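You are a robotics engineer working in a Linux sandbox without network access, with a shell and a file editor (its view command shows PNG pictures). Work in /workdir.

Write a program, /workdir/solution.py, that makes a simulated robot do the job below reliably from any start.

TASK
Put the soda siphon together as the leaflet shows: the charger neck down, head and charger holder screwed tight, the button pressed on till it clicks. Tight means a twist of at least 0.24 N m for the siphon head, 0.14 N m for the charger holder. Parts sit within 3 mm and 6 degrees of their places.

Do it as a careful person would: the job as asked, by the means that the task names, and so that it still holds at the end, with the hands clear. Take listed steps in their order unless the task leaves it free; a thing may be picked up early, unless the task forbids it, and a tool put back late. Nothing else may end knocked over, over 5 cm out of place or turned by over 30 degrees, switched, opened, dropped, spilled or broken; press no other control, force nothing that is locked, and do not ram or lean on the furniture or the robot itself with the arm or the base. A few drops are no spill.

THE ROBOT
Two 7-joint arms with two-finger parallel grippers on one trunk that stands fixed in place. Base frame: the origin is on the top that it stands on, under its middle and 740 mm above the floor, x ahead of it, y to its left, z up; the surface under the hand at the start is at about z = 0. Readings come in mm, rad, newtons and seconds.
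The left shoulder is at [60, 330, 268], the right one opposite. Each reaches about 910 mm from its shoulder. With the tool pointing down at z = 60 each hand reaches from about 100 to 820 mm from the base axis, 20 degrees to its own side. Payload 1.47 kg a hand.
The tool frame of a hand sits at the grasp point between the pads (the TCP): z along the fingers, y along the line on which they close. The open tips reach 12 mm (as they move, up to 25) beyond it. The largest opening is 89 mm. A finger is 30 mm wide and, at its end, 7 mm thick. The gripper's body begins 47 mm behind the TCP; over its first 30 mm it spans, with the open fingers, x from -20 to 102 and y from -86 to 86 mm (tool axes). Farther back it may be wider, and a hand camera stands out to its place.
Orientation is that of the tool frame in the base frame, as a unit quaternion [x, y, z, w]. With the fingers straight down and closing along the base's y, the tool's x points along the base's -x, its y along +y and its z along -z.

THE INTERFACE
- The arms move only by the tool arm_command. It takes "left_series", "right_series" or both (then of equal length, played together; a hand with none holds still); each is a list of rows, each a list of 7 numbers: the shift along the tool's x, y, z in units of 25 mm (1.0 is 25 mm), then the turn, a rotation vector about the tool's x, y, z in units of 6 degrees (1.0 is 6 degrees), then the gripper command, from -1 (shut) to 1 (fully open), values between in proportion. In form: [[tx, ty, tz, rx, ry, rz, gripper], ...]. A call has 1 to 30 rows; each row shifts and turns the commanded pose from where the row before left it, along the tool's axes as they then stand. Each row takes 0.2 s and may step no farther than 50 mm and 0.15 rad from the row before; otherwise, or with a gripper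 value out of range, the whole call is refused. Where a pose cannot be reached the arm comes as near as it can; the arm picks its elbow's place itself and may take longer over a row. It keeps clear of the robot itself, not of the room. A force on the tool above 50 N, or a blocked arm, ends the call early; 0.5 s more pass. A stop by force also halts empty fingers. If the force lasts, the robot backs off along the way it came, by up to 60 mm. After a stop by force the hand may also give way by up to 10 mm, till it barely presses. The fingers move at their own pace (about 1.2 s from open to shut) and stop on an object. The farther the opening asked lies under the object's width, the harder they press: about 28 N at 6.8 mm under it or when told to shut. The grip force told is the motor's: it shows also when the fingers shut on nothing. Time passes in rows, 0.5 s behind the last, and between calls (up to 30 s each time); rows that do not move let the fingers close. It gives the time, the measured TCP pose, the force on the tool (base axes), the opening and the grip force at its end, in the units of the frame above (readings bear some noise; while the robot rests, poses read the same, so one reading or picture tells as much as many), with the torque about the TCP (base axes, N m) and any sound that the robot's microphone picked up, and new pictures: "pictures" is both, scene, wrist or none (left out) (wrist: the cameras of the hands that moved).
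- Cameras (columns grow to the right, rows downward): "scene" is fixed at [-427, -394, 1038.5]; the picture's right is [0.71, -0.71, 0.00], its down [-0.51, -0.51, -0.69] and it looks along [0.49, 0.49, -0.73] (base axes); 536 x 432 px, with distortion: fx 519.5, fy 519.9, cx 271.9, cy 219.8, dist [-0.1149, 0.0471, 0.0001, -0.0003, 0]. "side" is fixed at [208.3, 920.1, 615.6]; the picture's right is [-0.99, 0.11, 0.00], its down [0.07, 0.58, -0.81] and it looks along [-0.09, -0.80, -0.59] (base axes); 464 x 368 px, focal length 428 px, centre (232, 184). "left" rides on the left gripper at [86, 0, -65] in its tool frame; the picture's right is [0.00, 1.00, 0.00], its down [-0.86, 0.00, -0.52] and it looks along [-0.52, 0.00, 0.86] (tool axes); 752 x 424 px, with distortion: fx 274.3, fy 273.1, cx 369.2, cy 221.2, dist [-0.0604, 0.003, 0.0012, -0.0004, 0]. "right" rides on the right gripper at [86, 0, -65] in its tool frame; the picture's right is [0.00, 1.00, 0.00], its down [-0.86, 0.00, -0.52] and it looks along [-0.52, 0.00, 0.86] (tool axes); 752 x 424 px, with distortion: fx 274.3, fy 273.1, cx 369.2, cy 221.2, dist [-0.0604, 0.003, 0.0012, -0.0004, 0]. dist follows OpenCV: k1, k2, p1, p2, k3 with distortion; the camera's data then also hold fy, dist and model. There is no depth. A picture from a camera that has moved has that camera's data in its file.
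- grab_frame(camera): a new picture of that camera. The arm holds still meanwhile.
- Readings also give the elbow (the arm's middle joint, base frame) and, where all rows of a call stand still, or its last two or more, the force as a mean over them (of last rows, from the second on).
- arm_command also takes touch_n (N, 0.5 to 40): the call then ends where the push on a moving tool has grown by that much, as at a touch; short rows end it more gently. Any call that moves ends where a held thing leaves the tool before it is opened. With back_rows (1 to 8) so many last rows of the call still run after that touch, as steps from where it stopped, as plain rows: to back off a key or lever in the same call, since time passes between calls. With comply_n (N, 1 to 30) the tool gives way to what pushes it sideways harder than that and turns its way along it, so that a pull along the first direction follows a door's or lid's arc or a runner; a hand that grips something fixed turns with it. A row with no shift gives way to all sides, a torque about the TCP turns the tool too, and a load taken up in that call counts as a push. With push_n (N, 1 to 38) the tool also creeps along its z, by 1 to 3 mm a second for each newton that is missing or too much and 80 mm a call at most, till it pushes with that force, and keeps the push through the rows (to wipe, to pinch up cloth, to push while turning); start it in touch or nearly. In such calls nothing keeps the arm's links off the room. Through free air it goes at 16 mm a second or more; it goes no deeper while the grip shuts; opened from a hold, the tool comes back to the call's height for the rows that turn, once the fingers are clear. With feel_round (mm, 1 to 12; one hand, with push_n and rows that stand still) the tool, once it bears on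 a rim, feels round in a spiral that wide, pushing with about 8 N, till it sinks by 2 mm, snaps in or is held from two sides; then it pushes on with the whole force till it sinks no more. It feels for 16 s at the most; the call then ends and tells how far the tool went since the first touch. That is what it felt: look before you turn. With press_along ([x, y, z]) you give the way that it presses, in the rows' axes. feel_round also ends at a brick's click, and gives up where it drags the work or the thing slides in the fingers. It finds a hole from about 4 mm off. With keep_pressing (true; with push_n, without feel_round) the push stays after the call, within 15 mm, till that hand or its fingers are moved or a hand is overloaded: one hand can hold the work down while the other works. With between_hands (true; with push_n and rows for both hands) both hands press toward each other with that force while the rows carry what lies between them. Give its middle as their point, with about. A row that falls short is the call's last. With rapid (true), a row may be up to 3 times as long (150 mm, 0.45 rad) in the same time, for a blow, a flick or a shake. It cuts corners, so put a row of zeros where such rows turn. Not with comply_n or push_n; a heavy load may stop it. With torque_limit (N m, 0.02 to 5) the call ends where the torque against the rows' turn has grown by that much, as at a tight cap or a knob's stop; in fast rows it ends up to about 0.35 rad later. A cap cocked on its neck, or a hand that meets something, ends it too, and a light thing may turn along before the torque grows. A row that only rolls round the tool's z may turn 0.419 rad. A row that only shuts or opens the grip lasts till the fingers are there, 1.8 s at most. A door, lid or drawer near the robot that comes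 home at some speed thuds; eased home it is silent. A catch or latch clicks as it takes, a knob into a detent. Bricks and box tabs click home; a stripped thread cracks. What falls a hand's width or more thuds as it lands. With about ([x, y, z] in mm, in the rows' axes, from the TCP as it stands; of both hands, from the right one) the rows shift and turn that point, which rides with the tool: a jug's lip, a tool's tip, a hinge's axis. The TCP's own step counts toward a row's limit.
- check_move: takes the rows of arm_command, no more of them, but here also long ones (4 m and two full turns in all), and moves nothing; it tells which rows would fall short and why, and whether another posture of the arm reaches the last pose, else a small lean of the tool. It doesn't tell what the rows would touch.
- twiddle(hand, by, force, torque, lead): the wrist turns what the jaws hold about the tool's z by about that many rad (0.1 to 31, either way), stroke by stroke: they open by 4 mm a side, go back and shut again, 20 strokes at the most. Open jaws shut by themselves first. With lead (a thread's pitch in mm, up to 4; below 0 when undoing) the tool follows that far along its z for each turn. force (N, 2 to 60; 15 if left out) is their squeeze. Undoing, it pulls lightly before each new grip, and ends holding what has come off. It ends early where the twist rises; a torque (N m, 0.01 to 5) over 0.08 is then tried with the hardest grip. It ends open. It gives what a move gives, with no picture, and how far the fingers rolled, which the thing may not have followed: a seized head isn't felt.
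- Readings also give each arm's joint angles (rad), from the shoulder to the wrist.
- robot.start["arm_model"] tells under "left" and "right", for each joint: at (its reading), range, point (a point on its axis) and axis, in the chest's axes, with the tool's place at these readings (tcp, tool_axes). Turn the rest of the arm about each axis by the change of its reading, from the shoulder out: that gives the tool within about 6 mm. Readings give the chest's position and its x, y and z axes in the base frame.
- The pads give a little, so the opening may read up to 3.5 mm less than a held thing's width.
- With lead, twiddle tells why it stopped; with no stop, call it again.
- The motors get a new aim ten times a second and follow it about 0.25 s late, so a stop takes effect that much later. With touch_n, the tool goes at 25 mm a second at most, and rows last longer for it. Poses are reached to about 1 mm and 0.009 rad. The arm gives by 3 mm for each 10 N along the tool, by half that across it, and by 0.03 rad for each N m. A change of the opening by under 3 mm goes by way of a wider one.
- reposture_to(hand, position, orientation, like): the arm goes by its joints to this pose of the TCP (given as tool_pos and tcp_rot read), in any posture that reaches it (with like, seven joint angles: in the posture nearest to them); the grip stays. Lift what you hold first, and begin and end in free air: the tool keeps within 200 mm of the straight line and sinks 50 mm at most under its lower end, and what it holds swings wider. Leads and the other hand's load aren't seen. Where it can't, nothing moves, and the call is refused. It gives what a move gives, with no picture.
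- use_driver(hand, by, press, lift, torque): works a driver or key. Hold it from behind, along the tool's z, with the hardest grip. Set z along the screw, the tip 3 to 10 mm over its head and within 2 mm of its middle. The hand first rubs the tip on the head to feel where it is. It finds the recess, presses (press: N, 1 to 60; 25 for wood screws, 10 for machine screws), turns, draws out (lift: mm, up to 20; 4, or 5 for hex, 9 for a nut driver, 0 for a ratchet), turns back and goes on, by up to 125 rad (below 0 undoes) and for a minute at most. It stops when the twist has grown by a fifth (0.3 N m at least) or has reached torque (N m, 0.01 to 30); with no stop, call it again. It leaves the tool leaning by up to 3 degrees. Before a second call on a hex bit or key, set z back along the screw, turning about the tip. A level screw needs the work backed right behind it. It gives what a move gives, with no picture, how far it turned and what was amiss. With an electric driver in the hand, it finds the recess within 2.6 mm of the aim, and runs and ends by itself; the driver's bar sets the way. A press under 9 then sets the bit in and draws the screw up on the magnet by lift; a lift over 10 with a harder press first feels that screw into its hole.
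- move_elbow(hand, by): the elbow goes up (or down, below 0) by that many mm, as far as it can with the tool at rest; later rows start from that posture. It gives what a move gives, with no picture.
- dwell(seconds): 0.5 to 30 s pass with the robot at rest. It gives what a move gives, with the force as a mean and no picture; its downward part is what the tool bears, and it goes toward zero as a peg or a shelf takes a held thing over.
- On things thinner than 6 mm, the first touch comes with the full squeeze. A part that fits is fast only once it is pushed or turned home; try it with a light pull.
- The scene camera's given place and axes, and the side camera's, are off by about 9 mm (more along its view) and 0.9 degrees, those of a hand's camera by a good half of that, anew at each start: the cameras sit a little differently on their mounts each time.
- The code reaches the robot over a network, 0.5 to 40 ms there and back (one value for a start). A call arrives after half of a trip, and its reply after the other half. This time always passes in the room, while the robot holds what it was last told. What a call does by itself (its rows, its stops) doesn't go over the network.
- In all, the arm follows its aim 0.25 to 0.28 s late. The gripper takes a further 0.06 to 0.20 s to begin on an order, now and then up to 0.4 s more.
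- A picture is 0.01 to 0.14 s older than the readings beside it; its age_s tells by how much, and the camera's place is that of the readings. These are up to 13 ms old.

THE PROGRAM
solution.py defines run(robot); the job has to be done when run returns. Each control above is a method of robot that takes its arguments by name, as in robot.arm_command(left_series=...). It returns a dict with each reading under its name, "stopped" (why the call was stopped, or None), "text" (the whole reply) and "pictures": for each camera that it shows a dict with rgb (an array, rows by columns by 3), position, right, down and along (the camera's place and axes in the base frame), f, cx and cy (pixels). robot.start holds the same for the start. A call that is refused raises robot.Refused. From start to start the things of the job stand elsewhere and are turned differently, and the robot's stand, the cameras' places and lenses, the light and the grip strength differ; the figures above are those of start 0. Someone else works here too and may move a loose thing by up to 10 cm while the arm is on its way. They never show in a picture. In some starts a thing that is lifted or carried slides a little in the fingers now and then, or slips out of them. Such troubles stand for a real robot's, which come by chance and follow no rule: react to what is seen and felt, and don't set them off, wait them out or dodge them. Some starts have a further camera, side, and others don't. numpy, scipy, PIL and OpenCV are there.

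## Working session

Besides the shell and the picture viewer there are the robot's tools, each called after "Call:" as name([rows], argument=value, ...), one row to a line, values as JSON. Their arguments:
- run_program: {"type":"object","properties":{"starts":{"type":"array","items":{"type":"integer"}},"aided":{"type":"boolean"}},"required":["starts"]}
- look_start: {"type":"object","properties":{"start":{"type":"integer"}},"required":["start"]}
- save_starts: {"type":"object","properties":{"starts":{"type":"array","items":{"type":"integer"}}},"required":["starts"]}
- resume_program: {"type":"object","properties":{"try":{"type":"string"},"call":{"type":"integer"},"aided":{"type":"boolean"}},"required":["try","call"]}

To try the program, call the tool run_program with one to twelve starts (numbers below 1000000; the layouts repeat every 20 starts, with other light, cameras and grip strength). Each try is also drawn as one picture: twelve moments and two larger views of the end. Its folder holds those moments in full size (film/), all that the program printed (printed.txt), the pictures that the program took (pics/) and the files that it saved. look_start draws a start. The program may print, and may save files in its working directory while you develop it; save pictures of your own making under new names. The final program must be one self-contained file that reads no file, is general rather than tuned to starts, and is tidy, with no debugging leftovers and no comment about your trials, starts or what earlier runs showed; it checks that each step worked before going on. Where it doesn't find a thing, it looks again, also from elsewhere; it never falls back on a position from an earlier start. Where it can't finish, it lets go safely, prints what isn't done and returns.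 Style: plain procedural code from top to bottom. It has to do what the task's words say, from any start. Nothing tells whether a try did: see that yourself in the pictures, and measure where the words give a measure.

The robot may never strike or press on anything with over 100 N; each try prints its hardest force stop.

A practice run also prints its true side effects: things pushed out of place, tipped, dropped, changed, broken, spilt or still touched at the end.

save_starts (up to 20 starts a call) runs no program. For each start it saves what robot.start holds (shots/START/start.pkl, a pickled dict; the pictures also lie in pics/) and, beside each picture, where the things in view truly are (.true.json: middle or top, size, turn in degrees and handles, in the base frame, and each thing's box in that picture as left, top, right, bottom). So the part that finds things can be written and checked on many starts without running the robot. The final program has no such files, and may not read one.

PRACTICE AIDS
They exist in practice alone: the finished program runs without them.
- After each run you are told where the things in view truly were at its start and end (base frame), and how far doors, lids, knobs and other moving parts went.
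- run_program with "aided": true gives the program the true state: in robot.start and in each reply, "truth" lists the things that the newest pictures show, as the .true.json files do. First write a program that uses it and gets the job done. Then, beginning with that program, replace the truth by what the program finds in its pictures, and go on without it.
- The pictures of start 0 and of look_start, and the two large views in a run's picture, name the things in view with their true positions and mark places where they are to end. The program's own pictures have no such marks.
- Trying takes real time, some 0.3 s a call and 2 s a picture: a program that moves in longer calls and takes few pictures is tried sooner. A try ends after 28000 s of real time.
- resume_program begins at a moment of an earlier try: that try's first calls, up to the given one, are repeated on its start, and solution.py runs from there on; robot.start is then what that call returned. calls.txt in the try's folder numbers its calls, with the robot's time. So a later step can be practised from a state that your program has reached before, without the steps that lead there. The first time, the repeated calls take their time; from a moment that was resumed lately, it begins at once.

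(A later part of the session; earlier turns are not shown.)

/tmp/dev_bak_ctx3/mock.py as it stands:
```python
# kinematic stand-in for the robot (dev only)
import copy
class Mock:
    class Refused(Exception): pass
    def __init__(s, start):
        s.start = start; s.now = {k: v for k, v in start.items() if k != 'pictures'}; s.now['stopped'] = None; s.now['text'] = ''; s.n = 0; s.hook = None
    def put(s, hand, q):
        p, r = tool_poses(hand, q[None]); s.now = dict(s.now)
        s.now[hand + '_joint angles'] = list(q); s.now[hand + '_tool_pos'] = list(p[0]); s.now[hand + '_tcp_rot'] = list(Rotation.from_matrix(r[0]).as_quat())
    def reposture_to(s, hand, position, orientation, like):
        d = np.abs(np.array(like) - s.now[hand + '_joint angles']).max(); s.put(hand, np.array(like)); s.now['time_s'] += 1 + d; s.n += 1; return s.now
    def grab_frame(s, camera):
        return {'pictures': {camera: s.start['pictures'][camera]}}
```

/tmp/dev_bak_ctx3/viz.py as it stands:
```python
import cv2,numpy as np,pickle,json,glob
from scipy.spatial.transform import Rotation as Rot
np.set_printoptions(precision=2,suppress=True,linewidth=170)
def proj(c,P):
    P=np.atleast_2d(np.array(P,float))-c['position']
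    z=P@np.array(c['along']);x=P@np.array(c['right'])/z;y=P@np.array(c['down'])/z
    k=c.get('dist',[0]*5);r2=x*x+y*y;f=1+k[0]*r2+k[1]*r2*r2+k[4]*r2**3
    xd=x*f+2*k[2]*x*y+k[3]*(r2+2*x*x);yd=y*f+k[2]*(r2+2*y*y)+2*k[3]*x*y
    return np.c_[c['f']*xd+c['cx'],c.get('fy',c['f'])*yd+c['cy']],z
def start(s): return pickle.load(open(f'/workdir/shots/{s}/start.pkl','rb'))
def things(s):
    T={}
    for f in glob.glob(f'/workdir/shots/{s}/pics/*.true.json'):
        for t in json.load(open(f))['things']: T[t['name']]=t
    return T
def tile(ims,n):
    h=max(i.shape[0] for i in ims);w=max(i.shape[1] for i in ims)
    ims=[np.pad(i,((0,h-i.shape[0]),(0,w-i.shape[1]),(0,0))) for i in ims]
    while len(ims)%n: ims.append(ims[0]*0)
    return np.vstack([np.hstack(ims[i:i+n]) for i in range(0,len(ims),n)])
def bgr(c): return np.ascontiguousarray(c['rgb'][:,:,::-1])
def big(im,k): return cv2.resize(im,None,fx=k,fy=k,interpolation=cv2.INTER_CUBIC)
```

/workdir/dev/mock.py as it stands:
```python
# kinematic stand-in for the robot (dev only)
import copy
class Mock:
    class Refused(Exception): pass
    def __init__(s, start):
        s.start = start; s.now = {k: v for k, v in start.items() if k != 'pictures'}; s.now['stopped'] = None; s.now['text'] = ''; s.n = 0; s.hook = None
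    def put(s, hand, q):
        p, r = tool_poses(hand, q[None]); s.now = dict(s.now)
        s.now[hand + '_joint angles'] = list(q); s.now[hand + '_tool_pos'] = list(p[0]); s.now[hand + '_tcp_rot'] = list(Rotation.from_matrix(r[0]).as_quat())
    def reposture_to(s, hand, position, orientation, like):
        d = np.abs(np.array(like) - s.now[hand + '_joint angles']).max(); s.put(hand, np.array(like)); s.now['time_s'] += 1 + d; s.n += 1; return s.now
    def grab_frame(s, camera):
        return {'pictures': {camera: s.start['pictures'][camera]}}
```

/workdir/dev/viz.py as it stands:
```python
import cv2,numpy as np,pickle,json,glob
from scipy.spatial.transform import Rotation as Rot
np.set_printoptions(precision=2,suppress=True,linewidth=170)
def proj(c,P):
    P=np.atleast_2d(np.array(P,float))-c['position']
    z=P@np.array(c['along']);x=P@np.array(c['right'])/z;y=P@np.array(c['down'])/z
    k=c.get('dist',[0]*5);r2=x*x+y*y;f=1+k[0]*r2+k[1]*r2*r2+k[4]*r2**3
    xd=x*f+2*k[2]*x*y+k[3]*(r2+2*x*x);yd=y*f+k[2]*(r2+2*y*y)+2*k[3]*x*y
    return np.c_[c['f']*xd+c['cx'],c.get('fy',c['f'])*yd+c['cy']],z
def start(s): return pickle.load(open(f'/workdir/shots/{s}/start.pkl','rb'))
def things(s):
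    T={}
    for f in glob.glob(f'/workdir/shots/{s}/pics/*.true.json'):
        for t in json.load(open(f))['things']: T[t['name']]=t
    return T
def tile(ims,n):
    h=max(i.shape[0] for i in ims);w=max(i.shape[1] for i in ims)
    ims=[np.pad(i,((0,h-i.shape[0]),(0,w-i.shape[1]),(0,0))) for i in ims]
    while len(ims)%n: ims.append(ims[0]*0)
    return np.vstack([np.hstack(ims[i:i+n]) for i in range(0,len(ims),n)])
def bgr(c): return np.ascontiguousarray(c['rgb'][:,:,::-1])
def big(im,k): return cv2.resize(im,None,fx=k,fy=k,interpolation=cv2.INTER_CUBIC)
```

```bash
cd /workdir; cat > /tmp/t60.py <<'E'
exec(open('/workdir/dev/off.py').read())
def rows(run,t0,t1,step=1):
    out=[]
    for f in sorted(glob.glob(f'/workdir/runs/{run}/view*.pkl')):
        v=pickle.load(open(f,'rb'))
        T={t['name']:t for t in v['raw truth'] or []}
        if 'head' in v['stack'] and t0<v['t']<t1 and 'siphon head' in T and 'siphon bottle' in T:
            b=T['siphon bottle']; h=T['siphon head']
            s='%s t=%.0f head z %s tilt %s rel yaw %.0f '%(run,v['t'],h['foot_top_z'],h['tilt'],(h['yaw']-b['yaw'])%360)
            for n in ('level tube','riser tube','gasket ring'):
                if n in T: s+=' | %s %s z%s yaw %.0f t%s'%(n[:5],np.array(T[n]['centre'][:2])-b['centre'][:2],T[n]['foot_top_z'][0],(T[n]['yaw']-b['yaw'])%360,T[n]['tilt'])
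            out.append(s)
    return out
print('\n'.join(rows('030_start30',600,2700)[::2]))
print('\n'.join(rows('030_start38',600,3000)[::3]))
for r in ('030_start20','030_start25','030_start28','030_start32','027_start21','027_start27','027_start35'):
    print('\n'.join(rows(r,0,3000)[:5:4]))
E
python /tmp/t60.py | cut -c1-260
```

```text
030_start30 t=684 head z [137.0, 207.0] tilt 0 rel yaw 204  | level [ 0. -1.] z108.0 yaw 334 t0 | riser [-1. -1.] z29.0 yaw 127 t0 | gaske [-1. -1.] z152.0 yaw 142 t180
030_start30 t=707 head z [137.0, 207.0] tilt 0 rel yaw 204  | level [ 0. -1.] z108.0 yaw 334 t0 | riser [-1. -1.] z29.0 yaw 127 t0 | gaske [-1. -1.] z152.0 yaw 142 t180
030_start30 t=801 head z [137.0, 207.0] tilt 0 rel yaw 216  | level [-1. -1.] z108.0 yaw 332 t0 | riser [-2. -1.] z29.0 yaw 124 t0 | gaske [-2. -1.] z152.0 yaw 140 t180
030_start30 t=892 head z [137.0, 207.0] tilt 0 rel yaw 230  | level [ 0. -1.] z108.0 yaw 331 t0 | riser [ 0. -2.] z29.0 yaw 123 t0 | gaske [ 0. -2.] z152.0 yaw 139 t180
030_start30 t=986 head z [137.0, 207.0] tilt 0 rel yaw 239  | level [0. 0.] z108.0 yaw 329 t0 | riser [ 0. -1.] z29.0 yaw 121 t0 | gaske [ 0. -1.] z152.0 yaw 137 t180
030_start30 t=1023 head z [137.0, 207.0] tilt 0 rel yaw 239  | level [0. 0.] z108.0 yaw 329 t0 | riser [ 0. -1.] z29.0 yaw 121 t0 | gaske [ 0. -1.] z152.0 yaw 137 t180
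030_start30 t=1107 head z [137.0, 207.0] tilt 0 rel yaw 251  | level [0. 0.] z108.0 yaw 327 t0 | riser [2. 0.] z29.0 yaw 118 t0 | gaske [2. 0.] z152.0 yaw 134 t180
030_start30 t=1190 head z [137.0, 207.0] tilt 0 rel yaw 260  | level [0. 1.] z108.0 yaw 326 t0 | riser [1. 1.] z29.0 yaw 116 t0 | gaske [1. 1.] z152.0 yaw 132 t180
030_start30 t=1275 head z [137.0, 207.0] tilt 0 rel yaw 271  | level [-1.  0.] z108.0 yaw 326 t0 | riser [-2.  1.] z29.0 yaw 114 t0 | gaske [-1.  1.] z152.0 yaw 131 t180
030_start30 t=1311 head z [137.0, 207.0] tilt 0 rel yaw 271  | level [-1.  0.] z108.0 yaw 326 t0 | riser [-2.  1.] z29.0 yaw 114 t0 | gaske [-1.  1.] z152.0 yaw 131 t180
030_start30 t=1401 head z [137.0, 207.0] tilt 0 rel yaw 283  | level [ 0. -1.] z108.0 yaw 326 t0 | riser [-1. -2.] z29.0 yaw 113 t0 | gaske [-1. -2.] z152.0 yaw 130 t180
030_start30 t=1497 head z [137.0, 207.0] tilt 0 rel yaw 293  | level [0. 0.] z108.0 yaw 326 t0 | riser [-1. -1.] z29.0 yaw 112 t0 | gaske [-1. -1.] z152.0 yaw 128 t180
030_start30 t=1594 head z [137.0, 207.0] tilt 0 rel yaw 301  | level [0. 0.] z108.0 yaw 322 t0 | riser [0. 2.] z29.0 yaw 107 t0 | gaske [0. 1.] z152.0 yaw 124 t180
030_start30 t=1632 head z [137.0, 207.0] tilt 0 rel yaw 301  | level [0. 0.] z108.0 yaw 322 t0 | riser [0. 2.] z29.0 yaw 107 t0 | gaske [0. 1.] z152.0 yaw 124 t180
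030_start30 t=1717 head z [137.0, 207.0] tilt 0 rel yaw 310  | level [0. 0.] z108.0 yaw 320 t0 | riser [-2.  1.] z29.0 yaw 106 t0 | gaske [-1.  1.] z152.0 yaw 123 t180
030_start30 t=1800 head z [137.0, 207.0] tilt 0 rel yaw 320  | level [0. 0.] z108.0 yaw 319 t0 | riser [-2.  0.] z29.0 yaw 104 t0 | gaske [-2.  0.] z152.0 yaw 121 t180
030_start30 t=1886 head z [137.0, 207.0] tilt 0 rel yaw 327  | level [0. 0.] z108.0 yaw 319 t0 | riser [-1.  1.] z29.0 yaw 103 t0 | gaske [-1.  1.] z152.0 yaw 119 t180
030_start30 t=1919 head z [137.0, 207.0] tilt 0 rel yaw 327  | level [0. 0.] z108.0 yaw 319 t0 | riser [-1.  1.] z29.0 yaw 103 t0 | gaske [-1.  1.] z152.0 yaw 119 t180
030_start30 t=2009 head z [137.0, 207.0] tilt 0 rel yaw 337  | level [0. 0.] z108.0 yaw 319 t0 | riser [-1.  0.] z29.0 yaw 102 t0 | gaske [-1.  0.] z152.0 yaw 118 t180
030_start30 t=2094 head z [137.0, 207.0] tilt 0 rel yaw 349  | level [0. 0.] z108.0 yaw 319 t0 | riser [ 0. -2.] z29.0 yaw 102 t0 | gaske [ 0. -2.] z152.0 yaw 118 t180
030_start30 t=2177 head z [137.0, 207.0] tilt 0 rel yaw 1  | level [0. 0.] z108.0 yaw 319 t0 | riser [ 2. -1.] z29.0 yaw 102 t0 | gaske [ 2. -1.] z152.0 yaw 118 t180
030_start30 t=2202 head z [137.0, 207.0] tilt 0 rel yaw 1  | level [0. 0.] z108.0 yaw 319 t0 | riser [ 2. -1.] z29.0 yaw 102 t0 | gaske [ 2. -1.] z152.0 yaw 118 t180
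030_start30 t=2292 head z [137.0, 207.0] tilt 0 rel yaw 11  | level [0. 0.] z108.0 yaw 319 t0 | riser [1. 2.] z29.0 yaw 102 t0 | gaske [1. 2.] z152.0 yaw 117 t180
030_start30 t=2384 head z [137.0, 207.0] tilt 0 rel yaw 16  | level [0. 0.] z108.0 yaw 318 t0 | riser [ 1. -1.] z29.0 yaw 100 t0 | gaske [ 1. -1.] z152.0 yaw 115 t180
030_start30 t=2475 head z [137.0, 207.0] tilt 0 rel yaw 27  | level [0. 0.] z108.0 yaw 318 t0 | riser [1. 0.] z29.0 yaw 99 t0 | gaske [1. 0.] z152.0 yaw 114 t180
030_start30 t=2498 head z [137.0, 207.0] tilt 0 rel yaw 27  | level [0. 0.] z108.0 yaw 318 t0 | riser [1. 0.] z29.0 yaw 99 t0 | gaske [1. 0.] z152.0 yaw 114 t180
030_start30 t=2603 head z [128.0, 198.0] tilt 0 rel yaw 35  | level [1. 1.] z108.0 yaw 319 t0 | riser [1. 1.] z29.0 yaw 97 t0 | gaske [1. 1.] z152.0 yaw 111 t180
030_start30 t=2671 head z [128.0, 198.0] tilt 0 rel yaw 19  | level [0. 0.] z108.0 yaw 319 t0 | riser [1. 0.] z29.0 yaw 97 t0 | gaske [1. 0.] z152.0 yaw 112 t180
030_start38 t=896 head z [137.0, 207.0] tilt 0 rel yaw 286  | level [-1.  0.] z108.0 yaw 115 t0 | riser [-1. -1.] z29.0 yaw 228 t0 | gaske [-1. -1.] z152.0 yaw 85 t180
030_start38 t=998 head z [137.0, 207.0] tilt 0 rel yaw 300  | level [-1. -1.] z108.0 yaw 115 t0 | riser [-1. -2.] z29.0 yaw 228 t0 | gaske [ 0. -2.] z152.0 yaw 85 t180
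030_start38 t=1093 head z [137.0, 207.0] tilt 0 rel yaw 313  | level [-1.  0.] z108.0 yaw 112 t0 | riser [-1. -1.] z29.0 yaw 225 t0 | gaske [-1. -1.] z152.0 yaw 83 t180
030_start38 t=1203 head z [137.0, 207.0] tilt 0 rel yaw 324  | level [0. 0.] z108.0 yaw 110 t0 | riser [ 1. -1.] z29.0 yaw 224 t0 | gaske [ 2. -1.] z152.0 yaw 82 t180
030_start38 t=1294 head z [137.0, 207.0] tilt 0 rel yaw 335  | level [0. 0.] z108.0 yaw 109 t0 | riser [2. 0.] z29.0 yaw 222 t0 | gaske [1. 0.] z152.0 yaw 79 t180
030_start38 t=1474 head z [137.0, 207.0] tilt 0 rel yaw 356  | level [0. 0.] z108.0 yaw 109 t0 | riser [1. 0.] z29.0 yaw 221 t0 | gaske [0. 1.] z152.0 yaw 78 t180
030_start38 t=1502 head z [137.0, 207.0] tilt 0 rel yaw 356  | level [0. 0.] z108.0 yaw 109 t0 | riser [1. 0.] z29.0 yaw 221 t0 | gaske [0. 1.] z152.0 yaw 78 t180
030_start38 t=1681 head z [137.0, 207.0] tilt 0 rel yaw 7  | level [0. 0.] z108.0 yaw 110 t0 | riser [-1.  1.] z29.0 yaw 223 t0 | gaske [-1.  1.] z152.0 yaw 79 t180
030_start38 t=1774 head z [137.0, 207.0] tilt 0 rel yaw 17  | level [0. 0.] z108.0 yaw 108 t0 | riser [-1.  0.] z29.0 yaw 221 t0 | gaske [-1.  0.] z152.0 yaw 76 t180
030_start38 t=1885 head z [137.0, 207.0] tilt 0 rel yaw 30  | level [0. 0.] z108.0 yaw 109 t0 | riser [-1.  1.] z29.0 yaw 221 t0 | gaske [-1.  1.] z152.0 yaw 76 t180
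030_start38 t=1976 head z [137.0, 207.0] tilt 0 rel yaw 38  | level [0. 0.] z108.0 yaw 108 t0 | riser [-1.  0.] z29.0 yaw 219 t0 | gaske [-2.  0.] z152.0 yaw 74 t180
030_start38 t=2093 head z [137.0, 207.0] tilt 0 rel yaw 41  | level [-1. -1.] z108.0 yaw 105 t0 | riser [0. 0.] z29.0 yaw 217 t0 | gaske [0. 0.] z152.0 yaw 72 t180
030_start38 t=2185 head z [137.0, 207.0] tilt 0 rel yaw 51  | level [ 0. -1.] z108.0 yaw 102 t0 | riser [0. 0.] z29.0 yaw 215 t0 | gaske [1. 0.] z152.0 yaw 70 t180
030_start38 t=2363 head z [137.0, 207.0] tilt 0 rel yaw 74  | level [1. 0.] z108.0 yaw 101 t0 | riser [0. 0.] z29.0 yaw 215 t0 | gaske [ 0. -1.] z152.0 yaw 70 t180
030_start38 t=2388 head z [137.0, 207.0] tilt 0 rel yaw 74  | level [1. 0.] z108.0 yaw 101 t0 | riser [0. 0.] z29.0 yaw 215 t0 | gaske [ 0. -1.] z152.0 yaw 70 t180
030_start38 t=2582 head z [137.0, 207.0] tilt 0 rel yaw 90  | level [0. 0.] z108.0 yaw 100 t0 | riser [0. 0.] z29.0 yaw 227 t0 | gaske [ 1. -1.] z152.0 yaw 82 t180
030_start38 t=2676 head z [137.0, 207.0] tilt 0 rel yaw 102  | level [0. 0.] z108.0 yaw 99 t0 | riser [0. 1.] z29.0 yaw 226 t0 | gaske [0. 1.] z152.0 yaw 81 t180
030_start38 t=2790 head z [137.0, 207.0] tilt 0 rel yaw 112  | level [0. 0.] z108.0 yaw 98 t0 | riser [-1.  0.] z29.0 yaw 227 t0 | gaske [-1.  1.] z152.0 yaw 82 t180
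030_start20 t=725 head z [137.0, 207.0] tilt 0 rel yaw 262  | level [0. 0.] z108.0 yaw 3 t0 | riser [-1. -1.] z29.0 yaw 239 t0 | gaske [-1. -1.] z152.0 yaw 38 t180
030_start20 t=824 head z [128.0, 198.0] tilt 0 rel yaw 284  | level [-1.  0.] z108.0 yaw 4 t0 | riser [0. 1.] z29.0 yaw 239 t0 | gaske [-1.  0.] z152.0 yaw 38 t180
030_start25 t=540 head z [137.0, 207.0] tilt 0 rel yaw 196  | level [ 0. -1.] z108.0 yaw 265 t0 | riser [ 0. -1.] z29.0 yaw 22 t0 | gaske [ 0. -1.] z152.0 yaw 243 t180
030_start25 t=645 head z [128.0, 198.0] tilt 0 rel yaw 220  | level [-1.  0.] z108.0 yaw 265 t0 | riser [-1.  0.] z29.0 yaw 22 t0 | gaske [-1.  0.] z152.0 yaw 244 t180
030_start28 t=728 head z [137.0, 207.0] tilt 0 rel yaw 47  | level [0. 1.] z108.0 yaw 138 t0 | riser [-1.  2.] z29.0 yaw 181 t0 | gaske [-2.  1.] z152.0 yaw 16 t0
030_start28 t=826 head z [128.0, 198.0] tilt 0 rel yaw 69  | level [1. 0.] z108.0 yaw 139 t0 | riser [1. 0.] z29.0 yaw 181 t0 | gaske [1. 0.] z152.0 yaw 16 t0
030_start32 t=560 head z [137.0, 207.0] tilt 0 rel yaw 321  | level [0. 0.] z108.0 yaw 112 t0 | riser [ 1. -1.] z29.0 yaw 13 t0 | gaske [ 0. -1.] z152.0 yaw 122 t180
030_start32 t=662 head z [128.0, 198.0] tilt 0 rel yaw 344  | level [-1.  0.] z108.0 yaw 112 t0 | riser [-1.  0.] z29.0 yaw 13 t0 | gaske [-1.  0.] z152.0 yaw 122 t180
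027_start21 t=276 head z [137.0, 207.0] tilt 0 rel yaw 255  | level [0. 0.] z108.0 yaw 52 t0 | riser [0. 1.] z29.0 yaw 8 t0 | gaske [0. 0.] z152.0 yaw 227 t0
027_start21 t=365 head z [128.0, 198.0] tilt 0 rel yaw 276  | level [ 0. -1.] z108.0 yaw 52 t0 | riser [ 0. -1.] z29.0 yaw 8 t0 | gaske [ 0. -1.] z152.0 yaw 227 t0
027_start27 t=250 head z [137.0, 207.0] tilt 0 rel yaw 22  | level [-1.  0.] z108.0 yaw 341 t0 | riser [-1.  1.] z29.0 yaw 300 t0 | gaske [-1.  1.] z152.0 yaw 266 t0
027_start27 t=349 head z [128.0, 198.0] tilt 0 rel yaw 43  | level [0. 0.] z108.0 yaw 341 t0 | riser [1. 0.] z29.0 yaw 300 t0 | gaske [1. 0.] z152.0 yaw 267 t0
027_start35 t=246 head z [137.0, 207.0] tilt 0 rel yaw 243  | level [1. 0.] z108.0 yaw 1 t0 | riser [ 0. -1.] z29.0 yaw 81 t0 | gaske [ 0. -1.] z152.0 yaw 81 t0
027_start35 t=347 head z [128.0, 198.0] tilt 0 rel yaw 265  | level [-1.  0.] z108.0 yaw 1 t0 | riser [-1.  1.] z29.0 yaw 81 t0 | gaske [-1.  1.] z152.0 yaw 80 t0
```

```bash
cd /workdir; sed -n 136,262p runs/030_start28/printed.txt | cut -c1-190
```

```text
[914] plan_fetching button right rating 36 [-1.58 -0.09  0.    2.56 -0.    0.67  1.56] tool z [ 0.  0. -1.]
[929]   look button [  55.96 -707.58    0.  ] 0.76 off truth [0.96 0.42 0.  ] true tilt 0 
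[934]   shut on button 18.9 22.9 [-0.1 -0.7 -0.1]
[948]   call right [ 254.4 -308.3  134. ] F [-0.9  0.1 -0.4] Tz 0.04 w 88.7 0.1  ['heard: thud']
[948] DROPPED button [ 262.5 -302.5    0. ] h 118 [([276.0, -335.0, 8.0], 180)]
Trouble: test drop.
[948] ^
[990] found button [ 275.83 -333.98   14.43] 0.65 off [-0.17  1.02 14.43]
[990] plan_fetching button left rating 16 [ 0.21  1.2   1.12  1.76  0.11  0.26 -1.5 ] tool z [-0.43 -0.75 -0.5 ]
[1030]   look button [ 275.04 -334.28   14.43] 0.74 off truth [-0.96  0.72 14.43] true tilt 180 
[1030]   rest button 31.34301301373325 27.04841176491505 3.141592653589793 0.0
[1037]   shut on button 18.8 23.1 [-0.7 -0.1  0.9]
[1039] plan_laying left left rating 35 [ 0.96 -0.13  0.08  2.63 -0.22  0.58 -1.93] tool z [ 0.15  0.   -0.99]
[1088] found button [275.93  14.97   0.  ] 0.72 off [-1.07  0.97  1.  ]
[1088] plan_fetching button left rating 36 [ 0.97 -0.07 -0.    2.54  0.    0.67 -2.17] tool z [ 0.  0. -1.]
[1102]   look button [276.42  15.28   0.  ] 0.64 off truth [-0.58  1.28  1.  ] true tilt 86 
[1102]   rest button 22.345601413468735 29.439369552448692 0.0 1.5707963267948963
Trouble: the button does not lie as it seemed to.
[1102] ^
[1102] plan_fetching button right rating 34 [ 1.01 -0.07  0.11  2.57 -0.41  0.57  1.44] tool z [ 0.25  0.   -0.97]
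[1120]   look button [282.68  15.11   9.4 ] 0.63 off truth [ 5.68  1.11 10.4 ] true tilt 86 
[1120]   rest button 24.824614411096125 25.849868796408266 1.5707963267948963 1.5707963267948963
[1127]   shut on button 18.8 22.8 [ 0.  -0.1 -1.5]
[1129] plan_placing button right rating 34 [ 1.46  0.17  0.14  2.05 -0.58  2.15 -0.45] tool z [ 0.48 -0.84 -0.25]
[1136]   look bottle [ 248.71 -126.27    0.  ] 0.45 off truth [ 2.71 -2.27  0.  ] true tilt 0 head off truth [ 3.41 -1.92  0.  ] yaw 3 true tilt 0
[1136]   load button slid [-1.48  0.47 -0.75] swung 0.2 0.41 off truth [0.12 0.21 2.36] true tilt 176 | before off truth [-0.12 -0.35  0.74] true tilt 176
[1142]   call right [ 197.  -107.2  206.8] F [-0.2  0.2  0.9] Tz -0.01 w 18.8 23.3 stopped in row 5 (right hand): the force on the tool changed by as much as was asked; the  
[1142]   lowered button short 10.4 aside [-0.61 -0.79] [-0.2  0.2  0.9] 
[1145]   call right [ 197.4 -105.2  206.9] F [-0.3  0.2  1.8] Tz 0.0 w 18.8 22.7 stopped in row 4 (right hand): the force on the tool changed by as much as was asked; the  
[1145]   lowered button short 10.6 aside [-0.09  1.2 ] [-0.3  0.2  1.8] 
[1150]   call right [ 197.6 -107.8  206.7] F [-0.4  0.   0.8] Tz -0.02 w 18.8 22.8 stopped in row 5 (right hand): the force on the tool changed by as much as was asked; the  
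[1150]   lowered button short 10.4 aside [ 0.11 -1.4 ] [-0.4  0.   0.8] 
[1155]   call right [ 198.6 -105.8  206.5] F [0.1 0.  0.9] Tz -0.03 w 18.8 22.9 stopped in row 4 (right hand): the force on the tool changed by as much as was asked; the  
[1155]   lowered button short 10.1 aside [1.07 0.66] [0.1 0.  0.9] 
[1160]   call right [ 196.2 -105.8  206.8] F [ 0.4 -0.1  1.9] Tz 0.01 w 18.8 23.2 stopped in row 4 (right hand): the force on the tool changed by as much as was asked; the  
[1160]   lowered button short 10.5 aside [-1.41  0.51] [ 0.4 -0.1  1.9] 
[1165]   call right [ 199.4 -108.1  206.7] F [0.4 0.1 1.4] Tz 0.0 w 18.8 22.5 stopped in row 5 (right hand): the force on the tool changed by as much as was asked; the  
[1165]   lowered button short 10.2 aside [ 1.74 -1.62] [0.4 0.1 1.4] 
Trouble: the button does not go in.
[1166] ^
[1168] plan_placing button right rating 30 [ 2.49  0.25 -0.95  2.09 -0.51  2.04 -0.61] tool z [ 0.48 -0.84 -0.24]
[1172]   look bottle [ 249.82 -127.26    0.  ] 0.41 off truth [ 3.82 -3.26  0.  ] true tilt 0 head off truth [ 4.53 -3.9   0.  ] yaw 5 true tilt 0
[1172]   load button slid [-0.35  0.16  0.14] swung 0.7 0.42 off truth [0.47 0.01 3.2 ] true tilt 175 | before off truth [0.21 0.12 2.89] true tilt 175
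[1178]   call right [ 198.  -107.7  206.4] F [0.4 0.6 1.8] Tz -0.03 w 18.8 23.2 stopped in row 5 (right hand): the force on the tool changed by as much as was asked; the  
[1178]   lowered button short 10.7 aside [-0.09  0.35] [0.4 0.6 1.8] 
[1183]   call right [ 198.6 -107.2  206.4] F [-0.7 -0.1  1.1] Tz 0.03 w 18.8 22.5 stopped in row 4 (right hand): the force on the tool changed by as much as was asked; the  
[1183]   lowered button short 10.4 aside [0.47 1.13] [-0.7 -0.1  1.1] 
[1188]   call right [ 198.  -108.7  205.9] F [ 0.3 -1.5  1.3] Tz 0.01 w 18.8 22.7 stopped in row 5 (right hand): the force on the tool changed by as much as was asked; the  
[1188]   lowered button short 10.0 aside [-0.1  -0.46] [ 0.3 -1.5  1.3] 
[1192]   call right [ 198.3 -109.   205.5] F [-0.3  0.4  1. ] Tz 0.01 w 18.8 22.6 stopped in row 4 (right hand): the force on the tool changed by as much as was asked; the  
[1192]   lowered button short 9.6 aside [ 0.19 -0.75] [-0.3  0.4  1. ] 
[1197]   call right [ 199.2 -107.   205.6] F [ 1.  -0.8  1.7] Tz 0.01 w 18.8 23.4 stopped in row 4 (right hand): the force on the tool changed by as much as was asked; the  
[1197]   lowered button short 9.8 aside [1.09 1.13] [ 1.  -0.8  1.7] 
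[1202]   call right [ 195.6 -108.7  205.6] F [-0.4 -0.8  1.4] Tz 0.01 w 18.8 22.8 stopped in row 5 (right hand): the force on the tool changed by as much as was asked; the  
[1202]   lowered button short 9.8 aside [-2.55 -0.62] [-0.4 -0.8  1.4] 
Trouble: the button does not go in.
[1203] ^
[1205] plan_placing button right rating 29 [ 0.54  0.37  1.16  2.03 -0.66  2.31 -0.22] tool z [ 0.49 -0.84 -0.23]
[1211]   look bottle [ 250.22 -127.26    0.  ] 0.42 off truth [ 4.22 -3.26  0.  ] true tilt 0 head off truth [ 4.93 -3.9   0.  ] yaw 5 true tilt 0
[1211]   load button slid [-0.05  0.01 -0.16] swung 0.9 0.39 off truth [0.57 0.54 3.18] true tilt 169 | before off truth [0.63 0.41 3.09] true tilt 169
Trouble: the button sits badly in the fingers.
[1211] ^
[1211] plan_laying right right rating 35 [ 0.95  0.03 -0.04  2.39  0.21  0.86 -2.38] tool z [-0.2   0.   -0.98]
[1225]   call right [276.   -3.6  31.1] F [0.2 0.1 0.4] Tz 0.02 w 18.8 22.9 stopped in row 8 (right hand): the force on the tool changed by as much as was asked; the  
[1274] found button [260.7   -2.83   0.  ] 0.72 off [0.7  0.17 2.  ]
[1274] plan_fetching button left rating 36 [ 1.03 -0.05  0.    2.52  0.    0.68 -2.11] tool z [ 0.  0. -1.]
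[1293]   look button [261.57  -2.06   0.  ] 0.70 off truth [1.57 0.94 2.  ] true tilt 89 
[1293]   rest button 26.04486329439513 29.902624711817744 0.0 1.5707963267948963
Trouble: the button does not lie as it seemed to.
[1293] ^
[1293] plan_fetching button right rating 34 [ 1.02 -0.14  0.12  2.64 -0.4   0.57  1.48] tool z [ 0.25 -0.   -0.97]
[1309]   look button [267.57  -2.31   9.4 ] 0.67 off truth [ 7.57  0.69 11.4 ] true tilt 89 
[1309]   rest button 26.5800523918615 26.60200839590451 1.5707963267948963 1.5707963267948963
[1317]   shut on button 18.6 22.9 [-0.2 -0.2 -0.1]
[1320] plan_placing button right rating 32 [ 1.45  0.14  0.15  2.08 -0.58  2.13 -0.45] tool z [ 0.49 -0.84 -0.25]
[1326]   look bottle [ 250.27 -127.51    0.  ] 0.42 off truth [ 4.27 -3.51  0.  ] true tilt 0 head off truth [ 4.97 -4.16  0.  ] yaw 4 true tilt 0
[1326]   load button slid [-1.53  0.56  0.18] swung -0.1 0.50 off truth [ 1.01 -0.52  0.9 ] true tilt 1 | before off truth [ 0.24 -0.32 -0.53] true tilt 1
[1330]   call right [ 199.1 -107.7  205.6] F [ 0.9 -0.9  0.9] Tz -0.02 w 18.6 22.9 stopped in row 5 (right hand): the force on the tool changed by as much as was asked; the  
[1330]   lowered button short 10.3 aside [0.39 0.58] [ 0.9 -0.9  0.9] 
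[1336]   call right [ 197.5 -107.7  205. ] F [ 0.5 -0.1  0.3] Tz -0.02 w 18.6 22.7 stopped in row 4 (right hand): the force on the tool changed by as much as was asked; the  
[1336]   lowered button short 9.7 aside [-1.13  0.62] [ 0.5 -0.1  0.3] 
[1340]   call right [ 200.2 -109.1  204.6] F [ 0.6 -0.5  1.8] Tz 0.0 w 18.6 22.7 stopped in row 4 (right hand): the force on the tool changed by as much as was asked; the  
[1340]   lowered button short 9.4 aside [ 1.42 -0.93] [ 0.6 -0.5  1.8] 
[1344]   call right [ 199.  -106.9  204.5] F [-0.2 -0.5  0.6] Tz 0.03 w 18.6 22.9 stopped in row 5 (right hand): the force on the tool changed by as much as was asked; the  
[1344]   lowered button short 9.2 aside [0.17 1.3 ] [-0.2 -0.5  0.6] 
[1347]   call right [ 198.  -109.6  204.8] F [-0.5  0.9  1. ] Tz -0.05 w 18.6 22.6 stopped in row 4 (right hand): the force on the tool changed by as much as was asked; the  
[1347]   lowered button short 9.3 aside [-0.94 -1.27] [-0.5  0.9  1. ] 
[1352]   call right [ 201.9 -109.1  204.5] F [ 0.2 -1.3  0.3] Tz 0.01 w 18.6 22.5 stopped in row 4 (right hand): the force on the tool changed by as much as was asked; the  
[1352]   lowered button short 9.1 aside [ 3.   -0.78] [ 0.2 -1.3  0.3] 
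Trouble: the button does not go in.
[1352] ^
[1355] plan_placing button right rating 29 [ 2.48  0.22 -0.94  2.1  -0.52  2.04 -0.6 ] tool z [ 0.49 -0.84 -0.25]
[1359]   look bottle [ 249.42 -126.72    0.  ] 0.43 off truth [ 3.42 -2.72  0.  ] true tilt 0 head off truth [ 4.13 -3.37  0.  ] yaw 4 true tilt 0
[1359]   load button slid [-1.58  0.26  0.52] swung 7.9 0.59 off truth [ 1.98 -1.52  4.1 ] true tilt 7 | before off truth [ 1.31 -0.88  2.7 ] true tilt 7
Trouble: the button sits badly in the fingers.
[1359] ^
[1359] plan_laying right right rating 36 [ 0.98 -0.03 -0.02  2.45  0.12  0.77 -2.27] tool z [-0.1  0.  -1. ]
[1412] found button [257.53  -7.6    0.  ] 0.67 off [-0.47  0.4   5.  ]
[1412] plan_fetching button left rating 36 [ 1.04 -0.04  0.    2.51  0.    0.68 -1.75] tool z [ 0.  0. -1.]
[1429]   look button [258.09  -6.78   0.  ] 0.60 off truth [0.09 1.22 5.  ] true tilt 87 
[1429]   rest button 20.68001878505507 29.708919999298672 0.0 1.5707963267948963
Trouble: the button does not lie as it seemed to.
[1429] ^
[1429] plan_fetching button right rating 34 [ 0.94  0.04 -0.04  2.38  0.25  0.9  -2.42] tool z [-0.25  0.   -0.97]
[1447]   look button [251.15  -6.54   9.4 ] 0.65 off truth [-6.85  1.46 14.4 ] true tilt 87 
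[1447]   rest button 26.038384042909033 26.81056231326416 1.5707963267948963 1.5707963267948963
[1455]   shut on button 18.7 22.8 [-0.1  0.  -0.2]
[1457] plan_placing button right rating 34 [ 1.45  0.15  0.15  2.08 -0.58  2.13 -0.44] tool z [ 0.48 -0.84 -0.25]
[1464]   look bottle [ 249.22 -126.65    0.  ] 0.44 off truth [ 3.22 -2.65  0.  ] true tilt 0 head off truth [ 3.92 -3.3   0.  ] yaw 4 true tilt 0
[1464]   load button slid [-0.47  0.52  0.94] swung -0.9 0.53 off truth [ 1.56 -0.7   1.86] true tilt 3 | before off truth [ 0.6  -0.05  1.64] true tilt 3
[1470]   call right [ 197.8 -106.1  209. ] F [0.5 0.9 0.7] Tz 0.02 w 18.7 23.4 stopped in row 4 (right hand): the force on the tool changed by as much as was asked; the  
[1470]   lowered button short 10.4 aside [0.68 0.27] [0.5 0.9 0.7] 
[1473]   call right [ 198.4 -105.5  208.9] F [-1.4 -0.3  0.4] Tz 0.02 w 18.7 23.1 stopped in row 4 (right hand): the force on the tool changed by as much as was asked; the  
[1473]   lowered button short 10.3 aside [1.28 0.88] [-1.4 -0.3  0.4] 
[1478]   call right [ 195.7 -105.4  208.5] F [0.  0.3 0.2] Tz -0.01 w 18.7 23.6 stopped in row 4 (right hand): the force on the tool changed by as much as was asked; the  
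[1478]   lowered button short 9.8 aside [-1.46  0.99] [0.  0.3 0.2] 
[1483]   call right [ 198.2 -107.8  208.6] F [ 0.2 -0.5  0.9] Tz 0.0 w 18.7 22.7 stopped in row 5 (right hand): the force on the tool changed by as much as was asked; the  
[1483]   lowered button short 9.9 aside [ 0.86 -1.43] [ 0.2 -0.5  0.9] 
[1488]   call right [ 197.2 -104.2  207.7] F [ 0.3 -0.3 -0.1] Tz -0.02 w 18.7 22.6 stopped in row 5 (right hand): the force on the tool changed by as much as was asked; the  
[1488]   lowered button short 8.9 aside [-0.09  2.28] [ 0.3 -0.3 -0.1] 
[1493]   call right [ 195.2 -107.7  208.5] F [ 0.2 -0.3  1.2] Tz -0.01 w 18.7 22.6 stopped in row 4 (right hand): the force on the tool changed by as much as was asked; the  
[1493]   lowered button short 9.8 aside [-2.11 -1.28] [ 0.2 -0.3  1.2] 
Trouble: the button does not go in.
[1494] ^
[1496] plan_placing button right rating 33 [ 2.49  0.2  -0.94  2.1  -0.52  2.04 -0.58] tool z [ 0.48 -0.84 -0.27]
[1500]   look bottle [ 248.94 -127.     -0.  ] 0.46 off truth [ 3.94 -3.   -0.  ] true tilt 0 head off truth [ 3.59 -3.12  0.  ] yaw 4 true tilt 0
[1500]   load button slid [-0.25  0.16 -0.29] swung 1.1 0.54 off truth [ 1.59 -1.27  1.47] true tilt 2 | before off truth [ 1.55 -1.53  1.15] true tilt 2
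```

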